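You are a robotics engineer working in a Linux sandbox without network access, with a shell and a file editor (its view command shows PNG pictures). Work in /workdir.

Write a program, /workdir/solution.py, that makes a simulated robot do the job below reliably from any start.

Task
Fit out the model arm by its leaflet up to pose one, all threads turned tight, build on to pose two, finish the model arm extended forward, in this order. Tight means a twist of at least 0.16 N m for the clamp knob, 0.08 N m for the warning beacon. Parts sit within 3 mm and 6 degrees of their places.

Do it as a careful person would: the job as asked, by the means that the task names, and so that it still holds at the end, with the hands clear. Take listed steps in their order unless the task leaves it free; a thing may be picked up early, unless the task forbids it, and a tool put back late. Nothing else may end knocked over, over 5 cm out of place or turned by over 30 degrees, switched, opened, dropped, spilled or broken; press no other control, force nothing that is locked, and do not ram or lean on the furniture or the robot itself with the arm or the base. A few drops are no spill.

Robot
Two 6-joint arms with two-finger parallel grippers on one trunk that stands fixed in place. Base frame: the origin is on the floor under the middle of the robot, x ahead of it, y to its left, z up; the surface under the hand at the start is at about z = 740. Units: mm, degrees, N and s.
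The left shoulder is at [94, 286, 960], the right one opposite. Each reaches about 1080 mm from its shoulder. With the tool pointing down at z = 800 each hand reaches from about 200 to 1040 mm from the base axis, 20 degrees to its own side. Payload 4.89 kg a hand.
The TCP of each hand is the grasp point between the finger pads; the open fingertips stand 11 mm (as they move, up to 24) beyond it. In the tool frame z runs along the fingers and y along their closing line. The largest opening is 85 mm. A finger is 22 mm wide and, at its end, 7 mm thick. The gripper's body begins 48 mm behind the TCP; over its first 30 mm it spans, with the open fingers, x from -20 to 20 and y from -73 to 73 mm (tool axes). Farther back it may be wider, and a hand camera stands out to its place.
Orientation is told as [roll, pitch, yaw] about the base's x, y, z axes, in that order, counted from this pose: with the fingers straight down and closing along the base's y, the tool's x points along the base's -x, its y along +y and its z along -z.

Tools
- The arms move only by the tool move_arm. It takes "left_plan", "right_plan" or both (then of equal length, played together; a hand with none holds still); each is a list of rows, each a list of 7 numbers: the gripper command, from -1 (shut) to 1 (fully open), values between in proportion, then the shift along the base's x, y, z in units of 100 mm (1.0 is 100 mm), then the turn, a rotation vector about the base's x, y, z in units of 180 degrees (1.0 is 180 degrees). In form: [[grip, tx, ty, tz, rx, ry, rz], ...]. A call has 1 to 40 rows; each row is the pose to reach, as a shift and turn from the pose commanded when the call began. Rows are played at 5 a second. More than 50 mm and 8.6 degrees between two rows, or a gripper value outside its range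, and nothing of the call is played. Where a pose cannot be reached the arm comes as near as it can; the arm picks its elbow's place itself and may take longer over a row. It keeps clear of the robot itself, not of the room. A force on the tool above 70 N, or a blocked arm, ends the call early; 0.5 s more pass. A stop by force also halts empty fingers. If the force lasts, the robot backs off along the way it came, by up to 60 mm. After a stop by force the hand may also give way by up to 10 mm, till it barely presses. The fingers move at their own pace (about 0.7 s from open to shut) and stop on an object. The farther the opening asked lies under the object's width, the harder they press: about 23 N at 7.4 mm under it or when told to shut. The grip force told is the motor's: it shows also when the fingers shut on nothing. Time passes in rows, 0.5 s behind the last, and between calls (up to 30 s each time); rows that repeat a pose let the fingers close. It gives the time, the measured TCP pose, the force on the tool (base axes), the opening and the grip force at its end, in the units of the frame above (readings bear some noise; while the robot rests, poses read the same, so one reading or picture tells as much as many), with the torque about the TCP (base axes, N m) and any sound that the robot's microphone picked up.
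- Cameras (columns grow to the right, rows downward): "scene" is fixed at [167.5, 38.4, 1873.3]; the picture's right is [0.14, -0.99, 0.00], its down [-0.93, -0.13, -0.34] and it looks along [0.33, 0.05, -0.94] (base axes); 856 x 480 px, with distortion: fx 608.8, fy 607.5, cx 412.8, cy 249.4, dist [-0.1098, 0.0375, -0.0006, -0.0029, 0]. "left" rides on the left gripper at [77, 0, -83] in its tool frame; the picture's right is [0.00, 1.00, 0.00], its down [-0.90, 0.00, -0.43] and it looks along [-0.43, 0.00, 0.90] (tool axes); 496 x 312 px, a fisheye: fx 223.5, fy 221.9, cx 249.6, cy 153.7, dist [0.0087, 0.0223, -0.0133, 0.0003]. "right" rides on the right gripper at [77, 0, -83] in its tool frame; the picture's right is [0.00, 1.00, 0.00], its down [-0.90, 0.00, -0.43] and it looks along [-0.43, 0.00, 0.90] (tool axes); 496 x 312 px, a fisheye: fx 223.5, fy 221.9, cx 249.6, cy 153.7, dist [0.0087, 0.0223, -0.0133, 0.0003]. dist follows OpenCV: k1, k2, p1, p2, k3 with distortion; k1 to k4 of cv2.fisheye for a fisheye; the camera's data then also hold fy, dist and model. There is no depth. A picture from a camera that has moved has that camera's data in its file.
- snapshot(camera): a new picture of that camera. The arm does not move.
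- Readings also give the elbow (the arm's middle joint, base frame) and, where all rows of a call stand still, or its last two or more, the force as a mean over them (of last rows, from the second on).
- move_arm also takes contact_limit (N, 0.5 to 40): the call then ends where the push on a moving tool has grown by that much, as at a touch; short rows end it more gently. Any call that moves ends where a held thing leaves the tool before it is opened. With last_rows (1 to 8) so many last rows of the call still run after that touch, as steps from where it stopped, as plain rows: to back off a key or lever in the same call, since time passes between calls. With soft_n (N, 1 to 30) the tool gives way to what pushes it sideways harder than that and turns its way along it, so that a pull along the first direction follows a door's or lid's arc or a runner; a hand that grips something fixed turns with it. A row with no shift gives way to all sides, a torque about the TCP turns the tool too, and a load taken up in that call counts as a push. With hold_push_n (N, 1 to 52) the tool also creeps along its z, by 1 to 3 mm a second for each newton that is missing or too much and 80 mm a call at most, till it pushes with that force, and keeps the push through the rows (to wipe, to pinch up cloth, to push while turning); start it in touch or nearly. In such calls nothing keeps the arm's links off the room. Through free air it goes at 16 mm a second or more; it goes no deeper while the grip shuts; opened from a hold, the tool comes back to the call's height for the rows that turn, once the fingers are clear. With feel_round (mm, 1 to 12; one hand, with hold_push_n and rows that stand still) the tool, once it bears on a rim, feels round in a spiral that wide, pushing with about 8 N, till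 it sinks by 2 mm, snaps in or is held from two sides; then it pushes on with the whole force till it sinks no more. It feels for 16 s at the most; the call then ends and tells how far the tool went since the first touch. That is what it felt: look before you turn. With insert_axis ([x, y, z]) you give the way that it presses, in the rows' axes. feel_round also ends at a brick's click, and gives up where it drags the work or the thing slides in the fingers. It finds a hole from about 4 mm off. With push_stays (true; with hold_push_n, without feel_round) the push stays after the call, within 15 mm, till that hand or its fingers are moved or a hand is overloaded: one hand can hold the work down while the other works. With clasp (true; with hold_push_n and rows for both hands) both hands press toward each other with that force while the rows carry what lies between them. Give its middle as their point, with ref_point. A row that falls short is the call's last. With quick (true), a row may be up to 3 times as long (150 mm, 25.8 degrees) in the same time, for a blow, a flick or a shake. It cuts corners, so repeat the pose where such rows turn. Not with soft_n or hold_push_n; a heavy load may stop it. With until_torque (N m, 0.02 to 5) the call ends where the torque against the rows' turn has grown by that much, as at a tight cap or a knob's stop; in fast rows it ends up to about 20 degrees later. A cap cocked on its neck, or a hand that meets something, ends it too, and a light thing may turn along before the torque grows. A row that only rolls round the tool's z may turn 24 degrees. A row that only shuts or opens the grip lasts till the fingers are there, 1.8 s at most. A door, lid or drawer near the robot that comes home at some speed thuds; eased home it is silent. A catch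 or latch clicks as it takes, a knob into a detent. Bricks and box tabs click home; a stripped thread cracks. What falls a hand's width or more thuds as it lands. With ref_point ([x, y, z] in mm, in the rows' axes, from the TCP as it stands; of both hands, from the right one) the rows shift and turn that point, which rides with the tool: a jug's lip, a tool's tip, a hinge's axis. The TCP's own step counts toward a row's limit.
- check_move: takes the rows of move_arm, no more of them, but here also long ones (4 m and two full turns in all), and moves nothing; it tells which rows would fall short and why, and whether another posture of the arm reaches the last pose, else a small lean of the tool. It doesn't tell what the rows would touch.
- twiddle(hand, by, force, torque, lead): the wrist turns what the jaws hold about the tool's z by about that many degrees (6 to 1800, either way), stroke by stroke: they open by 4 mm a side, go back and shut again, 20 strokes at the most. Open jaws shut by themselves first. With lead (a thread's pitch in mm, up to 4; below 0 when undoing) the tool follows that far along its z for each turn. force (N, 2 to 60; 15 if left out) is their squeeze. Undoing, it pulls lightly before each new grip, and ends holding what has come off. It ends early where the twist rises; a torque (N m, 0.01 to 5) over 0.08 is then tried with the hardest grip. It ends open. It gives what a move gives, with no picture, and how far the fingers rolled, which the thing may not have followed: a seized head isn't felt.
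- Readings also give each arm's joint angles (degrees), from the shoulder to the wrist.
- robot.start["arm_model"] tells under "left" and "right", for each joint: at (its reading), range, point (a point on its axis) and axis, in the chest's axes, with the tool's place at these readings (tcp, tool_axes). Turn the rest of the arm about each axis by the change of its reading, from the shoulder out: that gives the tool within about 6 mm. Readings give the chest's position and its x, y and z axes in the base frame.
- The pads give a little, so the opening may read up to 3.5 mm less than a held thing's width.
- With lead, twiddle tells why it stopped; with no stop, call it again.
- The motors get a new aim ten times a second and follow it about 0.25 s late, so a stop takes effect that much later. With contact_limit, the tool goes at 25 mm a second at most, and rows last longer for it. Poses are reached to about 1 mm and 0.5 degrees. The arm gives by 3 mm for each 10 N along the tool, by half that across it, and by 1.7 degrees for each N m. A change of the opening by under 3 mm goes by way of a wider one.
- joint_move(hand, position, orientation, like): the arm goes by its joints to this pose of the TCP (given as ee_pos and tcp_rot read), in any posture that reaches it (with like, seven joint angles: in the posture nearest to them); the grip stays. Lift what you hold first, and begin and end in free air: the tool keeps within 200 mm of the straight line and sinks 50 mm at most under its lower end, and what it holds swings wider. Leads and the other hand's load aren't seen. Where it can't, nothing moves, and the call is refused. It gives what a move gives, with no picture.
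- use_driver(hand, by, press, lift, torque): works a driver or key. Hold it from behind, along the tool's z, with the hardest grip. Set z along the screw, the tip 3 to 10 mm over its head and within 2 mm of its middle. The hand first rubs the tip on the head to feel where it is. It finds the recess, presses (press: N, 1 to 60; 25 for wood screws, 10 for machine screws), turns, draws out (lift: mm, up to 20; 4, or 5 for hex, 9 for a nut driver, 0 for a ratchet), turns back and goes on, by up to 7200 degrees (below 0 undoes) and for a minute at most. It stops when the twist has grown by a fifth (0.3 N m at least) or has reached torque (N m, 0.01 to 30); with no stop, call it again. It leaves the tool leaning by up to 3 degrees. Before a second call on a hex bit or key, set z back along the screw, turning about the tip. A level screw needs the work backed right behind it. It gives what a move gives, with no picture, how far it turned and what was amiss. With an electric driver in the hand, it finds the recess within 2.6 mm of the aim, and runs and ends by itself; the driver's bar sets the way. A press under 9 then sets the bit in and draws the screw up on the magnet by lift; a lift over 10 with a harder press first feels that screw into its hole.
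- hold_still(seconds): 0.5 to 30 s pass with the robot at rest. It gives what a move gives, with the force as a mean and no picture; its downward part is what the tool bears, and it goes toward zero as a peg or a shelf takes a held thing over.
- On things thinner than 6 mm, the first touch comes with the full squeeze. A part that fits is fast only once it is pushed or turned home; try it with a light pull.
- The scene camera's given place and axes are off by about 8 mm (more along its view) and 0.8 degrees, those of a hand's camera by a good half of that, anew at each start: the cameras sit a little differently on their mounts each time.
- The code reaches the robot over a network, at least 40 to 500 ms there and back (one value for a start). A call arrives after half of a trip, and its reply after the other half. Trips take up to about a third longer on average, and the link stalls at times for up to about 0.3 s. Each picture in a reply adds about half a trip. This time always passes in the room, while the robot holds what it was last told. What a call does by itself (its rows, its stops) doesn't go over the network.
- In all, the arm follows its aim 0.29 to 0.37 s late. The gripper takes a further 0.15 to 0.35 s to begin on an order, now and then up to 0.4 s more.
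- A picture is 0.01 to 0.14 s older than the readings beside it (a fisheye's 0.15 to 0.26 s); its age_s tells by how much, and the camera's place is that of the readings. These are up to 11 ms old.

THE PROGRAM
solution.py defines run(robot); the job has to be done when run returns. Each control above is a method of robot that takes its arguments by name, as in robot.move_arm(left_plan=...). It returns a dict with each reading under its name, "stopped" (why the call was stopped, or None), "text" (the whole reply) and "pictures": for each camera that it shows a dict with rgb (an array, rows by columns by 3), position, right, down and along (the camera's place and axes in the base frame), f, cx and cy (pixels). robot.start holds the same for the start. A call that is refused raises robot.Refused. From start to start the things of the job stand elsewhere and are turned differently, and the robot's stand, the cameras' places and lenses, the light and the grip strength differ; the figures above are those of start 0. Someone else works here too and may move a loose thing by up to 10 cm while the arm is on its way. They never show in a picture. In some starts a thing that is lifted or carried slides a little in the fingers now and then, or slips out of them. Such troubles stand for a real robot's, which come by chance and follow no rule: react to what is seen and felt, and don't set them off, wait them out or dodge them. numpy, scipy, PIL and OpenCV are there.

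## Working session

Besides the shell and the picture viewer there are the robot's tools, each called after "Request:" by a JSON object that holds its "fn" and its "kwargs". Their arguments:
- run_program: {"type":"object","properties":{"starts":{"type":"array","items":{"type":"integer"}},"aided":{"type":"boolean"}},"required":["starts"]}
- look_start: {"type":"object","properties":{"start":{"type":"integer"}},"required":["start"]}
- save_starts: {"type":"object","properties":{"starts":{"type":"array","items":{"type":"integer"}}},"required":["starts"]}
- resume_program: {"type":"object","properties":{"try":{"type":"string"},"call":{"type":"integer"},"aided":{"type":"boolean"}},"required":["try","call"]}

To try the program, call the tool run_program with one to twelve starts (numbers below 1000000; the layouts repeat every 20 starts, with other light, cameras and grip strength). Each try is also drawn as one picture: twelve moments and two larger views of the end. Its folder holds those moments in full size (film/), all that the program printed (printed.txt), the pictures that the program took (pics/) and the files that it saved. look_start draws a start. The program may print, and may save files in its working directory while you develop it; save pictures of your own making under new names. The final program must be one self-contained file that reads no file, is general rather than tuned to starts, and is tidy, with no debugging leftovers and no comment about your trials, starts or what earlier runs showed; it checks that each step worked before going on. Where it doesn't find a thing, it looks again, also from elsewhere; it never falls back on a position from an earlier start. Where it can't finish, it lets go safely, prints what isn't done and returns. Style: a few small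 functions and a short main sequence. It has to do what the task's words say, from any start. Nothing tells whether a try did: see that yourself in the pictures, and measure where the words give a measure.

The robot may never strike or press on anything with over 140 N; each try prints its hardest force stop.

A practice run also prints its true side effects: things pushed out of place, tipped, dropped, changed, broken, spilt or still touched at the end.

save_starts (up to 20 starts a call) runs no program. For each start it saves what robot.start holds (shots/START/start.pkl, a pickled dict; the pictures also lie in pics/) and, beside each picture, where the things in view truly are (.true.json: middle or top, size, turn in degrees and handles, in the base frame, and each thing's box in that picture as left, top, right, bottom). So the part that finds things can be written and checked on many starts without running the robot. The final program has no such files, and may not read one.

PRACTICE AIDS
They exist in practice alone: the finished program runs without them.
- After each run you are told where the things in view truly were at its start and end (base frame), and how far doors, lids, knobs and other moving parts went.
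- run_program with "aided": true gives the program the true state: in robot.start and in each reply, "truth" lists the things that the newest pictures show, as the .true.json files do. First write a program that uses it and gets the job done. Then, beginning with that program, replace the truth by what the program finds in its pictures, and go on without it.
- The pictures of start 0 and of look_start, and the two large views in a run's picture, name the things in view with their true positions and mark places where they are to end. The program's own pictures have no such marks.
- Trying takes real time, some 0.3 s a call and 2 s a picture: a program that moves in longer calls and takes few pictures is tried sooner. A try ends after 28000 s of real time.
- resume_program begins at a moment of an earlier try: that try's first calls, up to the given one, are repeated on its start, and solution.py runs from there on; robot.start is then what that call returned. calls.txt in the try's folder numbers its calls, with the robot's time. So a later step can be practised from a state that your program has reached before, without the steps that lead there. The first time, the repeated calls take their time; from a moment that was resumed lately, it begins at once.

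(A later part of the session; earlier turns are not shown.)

```bash
cd /workdir && sed -n 1,520p solution.py
```

```text
"""Fit out the model arm by its leaflet and its pose card. Units: mm, degrees, N."""
import copy
import functools
import itertools

import cv2
import numpy as np
from scipy.optimize import linear_sum_assignment
from scipy.spatial.transform import Rotation, Slerp


class Trouble(Exception):
    """A step did not work out."""


# ---------------------------------------------------------------- geometry

def frame(at=(0, 0, 0), turn=(0, 0, 0)):
    """A rigid transform from a position and a rotation vector."""
    pose = np.eye(4)
    pose[:3, :3] = cv2.Rodrigues(np.radians(np.array(turn, float)))[0]
    pose[:3, 3] = at
    return pose


def spin(angle):
    return frame(turn=(0, 0, angle))


def carry(pose, points):
    """Points of a frame (or of a stack of frames), told in the outer frame."""
    return np.asarray(points, float) @ np.swapaxes(pose[..., :3, :3], -1, -2) + pose[..., None, :3, 3]


def shifted(poses, offsets):
    """The poses, moved by the offsets without turning."""
    offsets = np.asarray(offsets, float)
    moves = np.zeros(offsets.shape[:-1] + (4, 4))
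    moves[..., :3, 3] = offsets
    return poses + moves


def backed(poses, distance):
    """Tool poses, drawn back along the fingers."""
    return poses @ frame((0, 0, -distance))


def unit(vectors):
    return vectors / (np.linalg.norm(vectors, axis=-1, keepdims=True) + 1e-12)


def turn_between(start, end):
    return Rotation.from_matrix(end[..., :3, :3] @ np.swapaxes(start[..., :3, :3], -1, -2)).as_rotvec(degrees=True)


def angle_between(start, end):
    return np.linalg.norm(turn_between(start, end), axis=-1)


def distance_between(start, end):
    return np.linalg.norm((end - start)[..., :3, 3], axis=-1)


def steps_between(start, end):
    """The shift and the turn from one pose to another, as six numbers."""
    return np.concatenate([(end - start)[..., :3, 3], turn_between(start, end)], -1)


def stepped(pose, step):
    return frame(pose[:3, 3] + step[:3], step[3:]) @ frame(-pose[:3, 3]) @ pose


def grid(*axes):
    """Every combination of the values along the axes."""
    return np.array(list(itertools.product(*axes)), float)


def tool_pose(at, roll=0.0, pitch=0.0, yaw=0.0):
    pose = frame(at)
    pose[:3, :3] = Rotation.from_euler("xyz", [roll, pitch, yaw], degrees=True).as_matrix() * [-1, 1, -1]
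    return pose


def circle(radius, corners=32):
    angles = np.arange(corners) * 2 * np.pi / corners
    return radius * np.c_[np.cos(angles), np.sin(angles)]


def oblong(length, width, chamfer=0.0):
    a, b = length / 2, width / 2
    half = [(a, chamfer - b), (a, b - chamfer), (a - chamfer, b), (chamfer - a, b)] if chamfer else [(a, -b), (a, b)]
    return np.r_[half, np.negative(half)]


def link_shape(near_radius, far_radius, length):
    arc = circle(1)[:17]
    return np.r_[far_radius * arc + (0, length), -near_radius * arc]


class Prism:
    """A convex solid: a polygon drawn from z = low to z = high, scaled by taper on the way."""

    def __init__(self, polygon, low, high, colour=None, pose=np.eye(4), taper=1.0):
        n = len(polygon)
        this = np.arange(n)
        after = (this + 1) % n
        self.colour = colour
        self.skin = min(0.15, (high - low) / 4)
        self.corners = carry(pose, np.r_[np.c_[polygon, np.full(n, low)], np.c_[polygon * taper, np.full(n, high)]])
        foot = self.corners[this]
        sides = unit(np.cross(self.corners[after] - foot, self.corners[this + n] - foot))
        self.normals = np.r_[sides, [-pose[:3, 2], pose[:3, 2]]]
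        self.offsets = (self.normals * self.corners[np.r_[this, 0, n]]).sum(1)
        self.edges = np.r_[np.c_[this, after], np.c_[this, after] + n, np.c_[after, after + n]]
        self.faces = np.r_[np.c_[this, np.full(n, n)], np.c_[this, np.full(n, n + 1)], np.c_[this, after]]
        self.sharp = self.normals[self.faces].prod(1).sum(1) < 0.5
        self.middle = self.corners.mean(0)
        self.radius = np.linalg.norm(self.corners - self.middle, axis=1).max()

    def distance(self, points):
        """At most the true distance of each point; below zero inside."""
        return (points @ self.normals.T - self.offsets).max(-1)

    def entry(self, eye, points):
        """What share of the way from the eye to each point lies before this solid; infinite where it is missed."""
        rate = (points - eye) @ self.normals.T
        meet = (self.offsets - self.skin - self.normals @ eye) / np.where(rate == 0, 1e-9, rate)
        enter = np.where(rate < 0, meet, -np.inf).max(1)
        leave = np.where(rate >= 0, meet, np.inf).min(1)
        return np.where((enter < leave) & (leave > 0), enter, np.inf)

    def outline(self, eye, spacing):
        """Points along the edges that show to the eye, and the edges' directions."""
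        facing = (self.normals @ eye > self.offsets)[self.faces]
        shown = (facing[:, 0] != facing[:, 1]) | (facing.all(1) & self.sharp)
        starts, ends = self.corners[self.edges[shown].T]
        marks = np.r_[0, np.cumsum(np.linalg.norm(ends - starts, axis=1))]
        along = np.arange(spacing / 2, marks[-1], spacing)
        edge = np.searchsorted(marks, along) - 1
        directions = unit(ends - starts)[edge]
        return starts[edge] + directions * (along - marks[edge])[:, None], directions


def entries(bodies, eye, points):
    """Prism.entry for each solid of the bodies, which are pairs of a pose and its solids; row 0 is for no solid."""
    shares = np.full((1 + sum(len(solids) for _, solids in bodies), len(points)), np.inf)
    rows = iter(shares[1:])
    for pose, solids in bodies:
        local = carry(np.linalg.inv(pose), np.r_[[eye], points])
        rays = unit(local[1:] - local[0])
        for solid, row in zip(solids, rows):
            towards = solid.middle - local[0]
            near = towards @ towards - (rays @ towards) ** 2 < solid.radius ** 2
            if near.any():
                row[near] = solid.entry(local[0], local[1:][near])
    return shares


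def hidden(bodies, eye, points):
    return entries(bodies, eye, points).min(0) < 1


# ---------------------------------------------------------------- the kit

ACROSS = np.array([[0, 0, 1, 0], [1, 0, 0, 0], [0, 1, 0, 0], [0, 0, 0, 1.0]])  # z along a hinge, y along its link
FRONT = (0, -90, 0)  # turns z out of a link's front face


def motor(width, chamfer, colour, length=34, shaft=0, peg=0):
    shape = oblong(width, width, chamfer)
    solids = [Prism(shape, 0, 7, "steel"), Prism(shape, 7, length - 8.5, "black"),
              Prism(shape, length - 8.5, length, colour)]
    solids += [Prism(oblong(shaft, shaft), -10, 0, "steel")] if shaft else []
    return solids + ([Prism(circle(peg), length, length + 8, "steel")] if peg else [])


def bore(shape, colour):
    """The mouth of the hole in a part's underside."""
    return Prism(shape, -0.05, 0, colour)


def model_hand():
    solids = [Prism(oblong(41.5, 25.5), 0, 23, "black")]
    for side in (-1, 1):
        solids += [Prism(oblong(12, 16), 23, 28, "steel", frame((13 * side, 0, 0))),
                   Prism(oblong(6, 11.5), 28, 46, "steel", frame((11 * side, 0, 0)))]
    return solids


def socket(face, height, ring, width):
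    pose = frame((0, 0, height)) @ ACROSS
    return [Prism(shape, face - 0.05, face, "steel", pose) for shape in (circle(ring), oblong(width, width))]


# Each link's solids. The base's origin is on the table under the waist; forward is its -y.
LINKS = {
    "base": [Prism(oblong(130, 270), 0, 7.6, "grey", frame((0, 25, 0))),
             Prism(circle(32), 8, 46, "black"),
             Prism(oblong(38, 88), 8, 27.5, "black", frame((0, 44, 0))),
             Prism(oblong(10, 10), 28, 38, "steel", frame((0, 66, 0))),
             Prism(circle(12), 8, 20, "black", frame((25, 128, 0))),
             Prism(circle(4.2), 20, 29.5, "steel", frame((25, 128, 0))),
             Prism(circle(16), 8, 20, "yellow", frame((43, -72, 0))),
             Prism(circle(4.6), 20, 28, "black", frame((43, -72, 0))),
             Prism(circle(4), 8, 20, None, frame((-46, 138, 0))),
             Prism(circle(4), 8, 20, None, frame((-46, -88, 0)))],
    "waist": [Prism(circle(36), 46, 58, "beige"),
              Prism(circle(26), -34, -17, "beige", frame((0, 0, 90)) @ ACROSS),
              Prism(oblong(10, 40), 58, 90, None, frame((-22, 0, 0)))] + socket(-34, 90, 15, 12),
    "shoulder": [Prism(link_shape(24.7, 21.9, 90), -15, 5, "beige", ACROSS)] + socket(-15, 90, 12.8, 10),
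    "elbow": [Prism(link_shape(20.5, 17, 85), 6.2, 23.6, "beige", ACROSS)] + socket(6.2, 85, 9.7, 8),
    "wrist": [Prism(circle(18), 22, 30, "steel", frame((15, 0, 0))),
              Prism(circle(5.5), 30, 37.7, "steel", frame((15, 0, 0))),
              Prism(link_shape(14, 12, 14), 25, 33, None, ACROSS)],
}
# Each joint's place on the link before it, and its axis.
JOINTS = {"waist": ((0, 0, 0), (0, 0, 1)), "shoulder": ((0, 0, 90), (1, 0, 0)),
          "elbow": ((0, 0, 90), (1, 0, 0)), "wrist": ((0, 0, 85), (1, 0, 0))}
TRUNK = [Prism(oblong(340, 1000), 0, 1000)]
CELL = 4.0  # of the map of the table
NEAR_ENOUGH = 6.0  # for a joint; the pose card allows 10 degrees
START_POSE = {"waist": -30.0, "shoulder": 0.0, "elbow": 0.0, "wrist": 0.0}


class Part:
    """A loose part. Its origin is the middle of the face that it sits on; it goes home along -z."""

    def __init__(self, name, solids, colour, middle, folds, link, seat, depth, torque=None, tilts=(0, 90, 180)):
        self.name, self.solids, self.colour = name, solids, colour
        self.middle = middle  # the height at which it is gripped
        self.folds = folds  # how many turns about z look alike; 0 if all do
        self.link, self.seat = link, seat
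        self.depth = depth  # how far it slides or screws till it is home
        self.torque = torque  # the twist that makes a threaded part tight
        self.corners = np.concatenate([solid.corners for solid in solids])
        self.centre = (self.corners.min(0) + self.corners.max(0)) / 2
        self.round = len(solids[0].corners) > 16
        self.plain = self.round and len(solids) == 2  # just a cylinder with a bore
        # The ways that it can lie on a table, the usual one first.
        turns = [frame(turn=(0, tilt, 0)) for tilt in tilts] + [frame(turn=(90, 0, 0))] * (folds == 2)
        self.rests = [self.resting(turn, 0.0) for turn in turns]
        self.pose = None  # while it is loose, if it is known
        self.fitted = False
        self.perched = False  # on its seat, but not fast
        self.dropped = False  # so that it may lie any way up
        self.not_at = []  # where a close look didn't show it
        self.bad_grasps = []  # tool poses that didn't get hold of it
        self.misses = 0  # how often it would not go on
        self.moves = 0  # how often it was laid down

    @property
    def place(self):
        return carry(self.pose, [self.centre])[0]

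    def width(self, direction=(0, 1, 0)):
        return np.ptp(self.corners @ np.transpose(direction), axis=0)

    def alike(self):
        """The turns about z that leave the part's shape as it is."""
        return np.array([spin(angle) for angle in range(0, 360, 360 // self.folds if self.folds else 15)])

    def headings(self, rest, point):
        """The poses that differ when the part lies so with that point of it over the origin."""
        rest = frame(-carry(rest, [point])[0] * (1, 1, 0)) @ rest
        full = 360 if abs(rest[2, 2]) < 0.99 else 360 // self.folds if self.folds else 1
        return np.array([spin(yaw) @ rest for yaw in range(0, full, 15)])

    def foot(self, pose):
        return carry(pose, self.corners)[:, 2].min()

    def resting(self, pose, floor):
        """The pose, lowered or raised till the part lies on the floor."""
        return frame((0, 0, floor - self.foot(pose))) @ pose


def make_parts():
    knob = [Prism(circle(14), 0, 20, "black"), bore(circle(4.5), "black")]
    red = motor(35, 4, "red", 36) + [bore(oblong(11, 11), "steel")]
    stop = [Prism(circle(13), 0, 12, "red"), Prism(circle(16.8), 12, 19, "red"),
            Prism(circle(16.8), 19, 24, "red", taper=0.65), bore(circle(5), "red")]
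    beacon = [Prism(circle(14.2), 0, 14.5, "black"), Prism(circle(13.5), 14.5, 34, "orange"),
              Prism(circle(13.5), 34, 41, "orange", taper=0.6)]
    white = [Prism(circle(16), 0, 14.5, "light"), bore(circle(5.5), "light")]
    orange = [Prism(circle(13), 0, 14.5, "orange"), bore(circle(5.5), "orange")]
    sensor = [Prism(circle(17.9), 0, 16, "purple"), Prism(oblong(10, 10), 16, 24, "steel"), bore(circle(6), "purple")]
    parts = [
        Part("rear clamp knob", knob, "black", 14, 0, "base", frame((-46, 138, 8)), 12, torque=0.22),
        Part("front clamp knob", knob, "black", 14, 0, "base", frame((-46, -88, 8)), 12, torque=0.22),
        Part("red motor", red, "red", 18, 4, "base", frame((0, 66, 28)), 10),
        Part("stop button", stop, "red", 15, 0, "base", frame((43, -72, 20)), 8, tilts=(0, 75, 180)),
        Part("warning beacon", beacon, "orange", 21, 0, "base", frame((25, 128, 20)), 9.5, torque=0.13),
        Part("yellow motor", motor(35, 4, "yellow", shaft=10.2, peg=5), "yellow", 24, 4,
             "waist", frame((-34, 0, 90), FRONT), 10, tilts=(90, 180, 0, 147, 39)),
        Part("white encoder", white, "light", 8, 0, "waist", frame((-68, 0, 90), FRONT), 8),
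        Part("green motor", motor(28, 3.2, "green", shaft=8.2, peg=5), "green", 24, 4,
             "shoulder", frame((-15, 0, 90), FRONT), 10, tilts=(90, 180, 0, 140)),
        Part("orange encoder", orange, "orange", 8, 0, "shoulder", frame((-49, 0, 90), FRONT), 8),
        Part("blue motor", motor(20, 2.5, "blue", shaft=6.3), "blue", 27, 4,
             "elbow", frame((6, 0, 85), FRONT), 10, tilts=(90, 180, 0)),
        Part("force sensor", sensor, "purple", 8, 4, "wrist", frame((15, 0, 30)), 8, tilts=(0, 90, 150, 180)),
        Part("model hand", model_hand(), "black", 12, 2, "wrist", frame((15, 0, 46)), 8),
    ]
    return {part.name: part for part in parts}


class World:
    """What is known of the bench: the model, its parts and whatever else stands there."""

    def __init__(self, table):
        self.base = frame((0, 0, table))
        self.angles = dict(START_POSE)
        self.parts = make_parts()
        self.apart = np.full((1, 1), 1000.0)  # for each cell of the table, how far it is from any clutter

    @property
    def table(self):
        return self.base[2, 3]

    def links(self, base=None, **angles):
        """Each link's pose, optionally for another place of the base or other joint angles."""
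        pose = self.base if base is None else base
        poses = {"base": pose}
        for name, (at, axis) in JOINTS.items():
            poses[name] = pose = pose @ frame(at, np.multiply(axis, angles.get(name, self.angles[name])))
        return poses

    def seat(self, part):
        return self.links()[part.link] @ part.seat

    def model(self, base=None, beyond="base", **angles):
        """The model from a link outward, with what is fitted to it, as bodies."""
        links = self.links(base, **angles)
        names = list(LINKS)[list(LINKS).index(beyond):]
        parts = [part for part in self.parts.values() if part.fitted and part.link in names]
        return [(links[name], LINKS[name]) for name in names] + [(links[p.link] @ p.seat, p.solids) for p in parts]

    def loose(self):
        return [part for part in self.parts.values() if not part.fitted]

    def lying(self, *but):
        """The loose parts whose places are known, but for these."""
        return [part for part in self.loose() if part.pose is not None and part not in but]

    def lose(self, part):
        """Note that the part has fallen; it cannot be told from its twin any more."""
        part.pose, part.perched = None, False
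        for twin in self.loose():
            twin.dropped |= twin.solids is part.solids

    def bodies(self, *but, **angles):
        return self.model(**angles) + [(part.pose, part.solids) for part in self.lying(*but)] + [(np.eye(4), TRUNK)]

    def in_the_lane(self):
        """The loose parts that the model would hang over when it reaches forward."""
        places = {part: carry(np.linalg.inv(self.base), [part.place])[0] for part in self.lying() if not part.perched}
        return [part for part, (x, y, _) in places.items() if abs(x) < 85 and -295 < y < 0]

    def free_spot(self, part):
        """A roomy place on the table in front of the model."""
        spots = carry(self.base, [(x, y, 0) for x in range(-280, -130, 20) for y in range(-200, 201, 20)])
        others = [other.place for other in self.lying(part)]
        apart = np.linalg.norm(spots[:, None] - [*others, self.base[:3, 3]], axis=2).min(1)
        return spots[np.argmax(np.minimum(apart, 130) - 0.1 * np.linalg.norm(spots - spots.mean(0), axis=1))]

    def floor(self, point):
        """The height of what a thing at this place lies on: the table or the base's plate."""
        local = carry(np.linalg.inv(self.base), [point]) * (1, 1, 0) + (0, 0, 4)
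        return self.table + 8.0 * (LINKS["base"][0].distance(local)[0] < 0)

    def from_clutter(self, points):
        cells = np.rint((points[..., :2] + (0, 900)) / CELL).astype(int).clip(0, np.subtract(self.apart.shape, 1))
        return self.apart[cells[..., 0], cells[..., 1]]

    def is_free(self, point):
        """Whether a loose part may lie there: on the bench round the model, not in clutter or in the model itself."""
        local = carry(np.linalg.inv(self.base), [point])
        return (point[0] > 200 and np.linalg.norm(local) < 640 and self.from_clutter(point) > 0
                and min(solid.distance(local * (1, 1, 0) + (0, 0, 14))[0] for solid in LINKS["base"]) > 5)

    def room(self, balls, bodies):
        """How much room each ball has, up to 30 mm. Clutter is taken to rise steeply, like a leaning card."""
        centres, radii = balls[..., :3].reshape(-1, 3), balls[..., 3].ravel()
        heights = centres[:, 2] - self.table
        over_clutter = np.maximum(0.9 * self.from_clutter(centres) + 0.42 * heights, heights - 290)
        left = np.minimum(np.minimum(heights, over_clutter) - radii, 30.0)
        for pose, solids in bodies:
            middles = carry(pose, [solid.middle for solid in solids])
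            reach = max(np.linalg.norm(middle - middles[0]) + solid.radius for middle, solid in zip(middles, solids))
            near = np.flatnonzero(np.linalg.norm(centres - middles[0], axis=1) - radii < reach + left)
            local = carry(np.linalg.inv(pose), centres[near])
            for solid in solids:
                beyond = np.linalg.norm(local - solid.middle, axis=1) - solid.radius - radii[near]
                close = beyond < left[near]
                gaps = np.maximum(solid.distance(local[close]) - radii[near[close]], beyond[close])
                left[near[close]] = np.minimum(left[near[close]], gaps)
        return left.reshape(balls.shape[:-1])


# ---------------------------------------------------------------- the robot's arms

UPPER_ARM, FOREARM, WRIST_ASIDE, WRIST_STEP, TOOL_LENGTH = 425.0, 392.0, 134.0, 100.0, 242.0
CAMERA_MOUNT = np.array([[0, -0.9027, -0.4302, 77], [1, 0, 0, 0], [0, -0.4302, 0.9027, -83], [0, 0, 0, 1]])
WIDEST = 85.0


def fingertip(gap):
    """How far the fingertips stand beyond the TCP."""
    return np.sqrt(57.0 ** 2 - (gap / 2 - 5) ** 2) - 32.3


def gripper_balls(gap):
    """The gripper and its camera as balls (x, y, z, radius) in the tool frame, with the room that they need."""
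    tip, inner = fingertip(gap), gap / 2
    balls = [(0, 0, -112, 48), (0, 0, -145, 50), (0, 0, -180, 55), (0, 0, -68, 24),
             (82, 0, -95, 31), (55, 0, -118, 22)]
    for side in (-1, 1):
        balls += [(x, side * (inner + y), tip - z, 1.2) for x in (-11, 0, 11) for y in (0, 7) for z in (0, 8, 16)]
        balls += [(x, side * y, z, radius) for x in (-1, 1) for x, y, z, radius in (
            (5 * x, inner + 8, tip - 25, 8), (4 * x, inner + 14, tip - 38, 11), (10 * x, inner + 9, tip - 45, 10),
            (5 * x, inner + 24, tip - 51, 10), (10 * x, inner / 2 + 10, -48, 11))]
        balls += [(0, side * (inner / 2 + 43), tip / 2 - 63, 15), (0, side * 59, -64 - gap / 4, 15),
                  (0, side * 30, -72, 25)]
    return np.array(balls, float)


def gripper_solids(gap):
    """What of the gripper stands in its own camera's view."""
    tip, inner = fingertip(gap), gap / 2
    solids = [Prism(oblong(44, 170), -100, -50)]
    for side in (-1, 1):
        solids += [Prism(oblong(25, 16), tip - 40, tip + 2, None, frame((0, side * (inner + 7), 0))),
                   Prism(oblong(42, 70 - inner), -55, tip - 32, None, frame((0, side * (37 + inner / 2), 0)))]
    return solids


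class Kinematics:
    """One arm's joints and links for given tool poses, with the elbow up."""

    def __init__(self, side, start):
        model = start["arm_model"][side]
        self.sign = 1.0 if side == "left" else -1.0
        self.shoulder = np.add(start["chest position"], model["point"][0])
        self.limits = np.delete(model["range"], 2, axis=0)

    def axes(self, at, along):
        """The wrist's centre from the shoulder, and the axes: ahead, aside and of the wrist's middle joint."""
        wrist = at - TOOL_LENGTH * along - self.shoulder
        swing = np.arcsin(np.minimum(WRIST_ASIDE / np.hypot(wrist[:, 0], wrist[:, 1]), 1))
        heading = np.arctan2(wrist[:, 1], wrist[:, 0]) + self.sign * swing
        ahead = np.c_[np.cos(heading), np.sin(heading), np.zeros(len(at))]
        aside = np.cross((0, 0, 1), ahead)
        return wrist, ahead, aside, unit(np.cross(along, aside))

    def solve(self, poses):
        """The six joint angles for each pose (not a number out of reach), and the links as balls."""
        across, along = poses[:, :3, 0], poses[:, :3, 2]
        wrist, ahead, aside, middle = self.axes(poses[:, :3, 3], along)
        end = wrist - WRIST_STEP * middle
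        out, up = (end * ahead).sum(1), end[:, 2]
        cosine = (out ** 2 + up ** 2 - UPPER_ARM ** 2 - FOREARM ** 2) / (2 * UPPER_ARM * FOREARM)
        bend = np.arccos(np.where(abs(cosine) < 1, cosine, np.nan))
        lean = np.arctan2(out, up) - np.arctan2(FOREARM * np.sin(bend), UPPER_ARM + FOREARM * np.cos(bend))
        joints = np.degrees(np.c_[
            -self.sign * np.arctan2(ahead[:, 1], ahead[:, 0]), lean, bend,
            lean + bend + np.arctan2(middle[:, 2], (middle * ahead).sum(1)),
            np.arccos(np.clip(-self.sign * (along * aside).sum(1), -1, 1)),
            self.sign * np.arctan2((across * np.cross(along, middle)).sum(1), -(across * middle).sum(1))])
        elbow = UPPER_ARM * (np.sin(lean)[:, None] * ahead + np.cos(lean)[:, None] * (0, 0, 1))
        outward = self.sign * aside
        forearm_end = end + 127 * outward
        centres = [wrist + k * along for k in (-25, 25)] + [end + k * middle for k in (-25, 15, 55)]
        centres += [end + k * outward for k in (45, 90, 150)]
        centres += [forearm_end + k * (elbow - forearm_end) for k in (0, 0.15, 0.3, 0.5)]
        centres = np.nan_to_num(np.stack(centres, 1)) + self.shoulder
        return joints, np.concatenate([centres, np.full(centres.shape[:2] + (1,), 60.0)], 2)

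    def slack(self, joints):
        """How many degrees the joints stay within their ranges, and away from a stretched elbow or wrist."""
        low = np.maximum(self.limits[:, 0], (-180, -180, 14, -180, 22, -180)) + 4
        high = np.minimum(self.limits[:, 1], (180, 180, 160, 270, 158, 180)) - 4
        return np.nan_to_num(np.minimum(joints - low, high - joints).min(1), nan=-100.0)

    def sweep(self, start, end, step=25.0, turn=5.0):
        """Tool poses along a straight line, rolling the way that the last joint can."""
        rolls = self.solve(np.array([start, end]))[0][:, 5] * self.sign
        tilt = np.degrees(np.arccos(np.clip(start[:3, 2] @ end[:3, 2], -1, 1)))
        length = np.linalg.norm(end[:3, 3] - start[:3, 3])
        count = int(max(length / step, (tilt + abs(rolls[1] - rolls[0])) / turn + length / 100)) + 1
        share = np.arange(1, count + 1)[:, None] / count
        at = start[:3, 3] + share * (end[:3, 3] - start[:3, 3])
        along = unit(start[:3, 2] + share * (end[:3, 2] - start[:3, 2]))
        middle = self.axes(at, along)[3]
        roll = np.radians(rolls[0] + share * (rolls[1] - rolls[0]))
        across = np.sin(roll) * np.cross(along, middle) - np.cos(roll) * middle
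        poses = np.tile(np.eye(4), (count, 1, 1))
        poses[:, :3] = np.stack([across, np.cross(along, across), along, at], 2)
        return poses


# ---------------------------------------------------------------- pictures

MAT = np.array([0.85, 1.0, 0.9])  # the mat's colour in white light
COLOURS = ("unseen", "mat", "black", "light", "red", "orange", "yellow", "green", "blue", "purple")


class Camera:
    """A hand's fisheye: its lens, and what has been learned of its mount and its colour cast."""

    def __init__(self, picture):
        self.focal = np.array([picture["f"], picture["fy"]])
        self.centre = np.array([picture["cx"], picture["cy"]])
        self.bend = np.r_[picture["dist"][::-1], 1.0]
        rows, columns = picture["rgb"].shape[:2]
        self.pixels = np.dstack(np.meshgrid(np.arange(columns), np.arange(rows)))
        offsets = (self.pixels - self.centre) / self.focal
        angle = bent = np.linalg.norm(offsets, axis=2, keepdims=True)
        for _ in range(8):
            angle = bent / np.polyval(self.bend, angle ** 2)
        self.rays = np.dstack([unit(offsets) * np.sin(angle), np.cos(angle)])
        self.lit = bent[..., 0] < 1.02
```

```bash
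cd /workdir && cat last.sh; ls runs | tail -5; ls runs/* | tail -20; sh last.sh 28 56 | tail -60
```

```text
# usage: sh last.sh RUN START
cat runs/0$1_start$2/out.txt | sed 's/; the commanded pose.*//; s/the force on the tool changed by as much as was asked/HIT/; s/stops so far: [0-9]*, the hardest at [0-9]* N//; s/stopped in row \([0-9]*\) ([a-z]* hand): /r\1 /; s/  */ /g; s/\[ /[/g; s/ \]/]/g; s/ call / /; s/measure_//; s/stopped: the twist at the wrist rose to the torque asked for/TIGHT/; s/; trying again//; s/fingers rolled/rolled/; s/\.\([] ]\)/\1/g'
028_start67
028_start70
028_start71
028_start72
028_start73
calls.txt
film
film.png
log.z
out.txt
pics
printed.txt
solution.py
states.z

runs/028_start73:
calls.txt
film
film.png
log.z
out.txt
pics
printed.txt
solution.py
states.z
 907 1667 loose 0.95 yaw 170 err [0.2 -1.3 0.5] y-100 t0
 912 1677 loose 0.89 yaw 170 err [0.2 -1.3 0.5] y-100 t0
 914 1680 take == model hand right [0 -25 -10] gap 41.8
 916 1685 DROP model hand at [499 178 832]
 918 1688 PRINT Trying again: rehearsed drop.
 945 1727 spot_parts red:None gre:601,158,t90 ora:459,107,t0 blu:625,-15,t90 for:630,-82,t0 mod:492,209,t0
 945 1727 choose_hold == shoulder 60 left [0.85 -0.4 -0.34] [-10.22 2.44 67.1]
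 959 1784 joints [-0.4 59.7 0.5 -1.8] true [-0.5 59.8 0.1 0]
 962 1789 loose 0.96 yaw -96 err [-0.5 -0.9 0.5] y-96 t90
 967 1798 loose 0.88 yaw -96 err [-0.6 -1 1] y-96 t90
 969 1801 take == green motor left [-0 -15 -6] gap 28.0
 979 1813 seat 2 d [-0.1 -0 -0.3] 0.3
 982 1816 held [-31 -13 8] d [-0.4 0 0.2] -0.1 err [-0.6 -1.1 0.9] y-90 t90 
 984 1823 l 6.5 rel [0.2 0.2 6.4] F [-0.4 -2.1 -3.8] gap 28.0 
 985 1825 l 8 rel [0.1 0 -0.1] F [-1.7 0 -0.1] gap 28.0 heard: snap r10 HIT
 993 1836 joints [0.1 59.9 -0.3 1] true [0 59.7 0.1 0.1]
 993 1836 seated green motor 0.43 err [-0.4 -1.2 0.8] y-90 t90
 996 1842 loose 0.99 yaw 90 err [-0.2 -0.5 0.8] y-8 t0
1001 1852 loose 0.99 yaw 90 err [-0 -0.4 0.7] y-8 t0
1003 1855 take == orange encoder left [0 40 0] gap 25.6
1013 1869 seat 2 d [-0.2 0.5 0.3] 0.1
1016 1872 held [-23 -48 18] d [0.3 0.1 0.4] -0.1 err [0 -1 0.7] y92 t90 
1018 1878 l 6.5 rel [0.4 -0 3.2] F [-0.7 1.5 -0.2] gap 25.6 
1019 1880 l 8 rel [-0.2 0 0.1] F [-3.6 0.7 -0.4] gap 25.6 heard: snap
1027 1891 joints [0 59.9 -0.3 1.3] true [0 59.8 0.2 0.1]
1027 1891 seated orange encoder 0.37 err [0.3 -1.1 0.7] y90 t90
1027 1891 choose_hold == elbow 60 left [0.82 -0.57 -0] [8.73 4.39 55]
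1041 1923 joints [-0.7 60.9 58.6 0.6] true [-0.8 60.8 59.1 0.2]
1045 1934 loose 0.96 yaw -126 err [-0.2 -0.7 0.5] y-126 t90
1050 1944 loose 0.95 yaw -126 err [-0.3 -0.8 0.8] y-126 t90
1052 1947 take == blue motor right [-0 -20 -36] gap 20.0
1062 1961 seat 2 d [-0.4 0.2 0.3] 0.1
1065 1964 held [31 -17 -11] d [-0.1 0 0.1] 0.3 err [-0.4 -1 0.8] y-91 t90 
1067 1970 r 6.5 rel [-0.4 -0.3 6] F [-2.3 0.5 -3.9] gap 20.0 
1068 1973 r 8 rel [0.2 -0.7 -1.9] F [-3.3 -1.7 -3.3] gap 20.0 heard: snap
1076 1983 joints [-0.1 60.8 58.7 -0.4] true [-0.1 60.8 59 0.3]
1076 1983 seated blue motor 0.19 err [0.1 -1.8 0.8] y-90 t90
1076 1983 choose_hold == wrist -30 right [0.66 -0.66 -0.34] [9.55 5.45 34.8]
1089 2011 joints [-0.6 60.9 58.8 -30.5] true [-0.5 60.9 59.2 -31.3]
1092 2017 loose 0.98 yaw 113 err [-0.7 -1.6 0.6] y-68 t0
1097 2028 loose 0.96 yaw 112 err [-0.1 -1.8 0.6] y-68 t0
1099 2031 take == force sensor right [0 45 -69] gap 35.9
1110 2048 seat 2 d [0.5 0 -0.7] 0.2
1113 2051 held [0 -44 90] d [0.1 0 0.1] 0.1 err [-0.3 -0.5 0.2] y132 t89 
1115 2057 r 2.5 rel [0.3 -0.3 3.5] F [0.4 -0.6 0.2] gap 35.9 
1116 2060 r 8 rel [0.3 -0.9 0.2] F [0.1 -4.2 -1.2] gap 35.9 heard: snap
1124 2072 joints [-0.5 61 59.2 -31.2] true [-0.4 61 59.3 -31.3]
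1124 2072 seated force sensor -0.36 err [-1.1 -1.5 1.2] y137 t89
1130 2083 REST model hand own 0 true 0 [490.0, 213.0, 763.0] -103.0
1130 2083 loose 0.96 yaw 167 err [-0.8 -1.5 0.2] y-103 t0
1135 2095 loose 0.94 yaw 167 err [-0.6 -1.3 0.1] y-103 t0
1137 2099 take == model hand right [0 40 -13] gap 41.7
1148 2116 seat 2 d [0.7 -0 0.6] 0.2
1151 2120 held [0 -49 90] d [0.3 0.2 -0.1] 0.3 err [-0.4 -1.1 0.4] y0 t89 
1153 2126 r 2.5 rel [-0.6 0.1 6] F [0.3 0 -0.8] gap 41.7 r11 HIT
1154 2128 r 6.5 rel [-0.6 -0.1 2.6] F [0.2 0.9 -0.6] gap 41.7 
1155 2130 r 8 rel [-0.7 -0.4 -0.6] F [-1.3 -4.6 -1.3] gap 41.7 heard: snap
1163 2142 joints [-0.5 61 59.4 -31.5] true [-0.5 61.1 59.2 -31.2]
1163 2142 seated model hand -0.52 err [-0.5 -0.4 0.7] y-1 t89
1165 2149 end cpu 208.650364235
```

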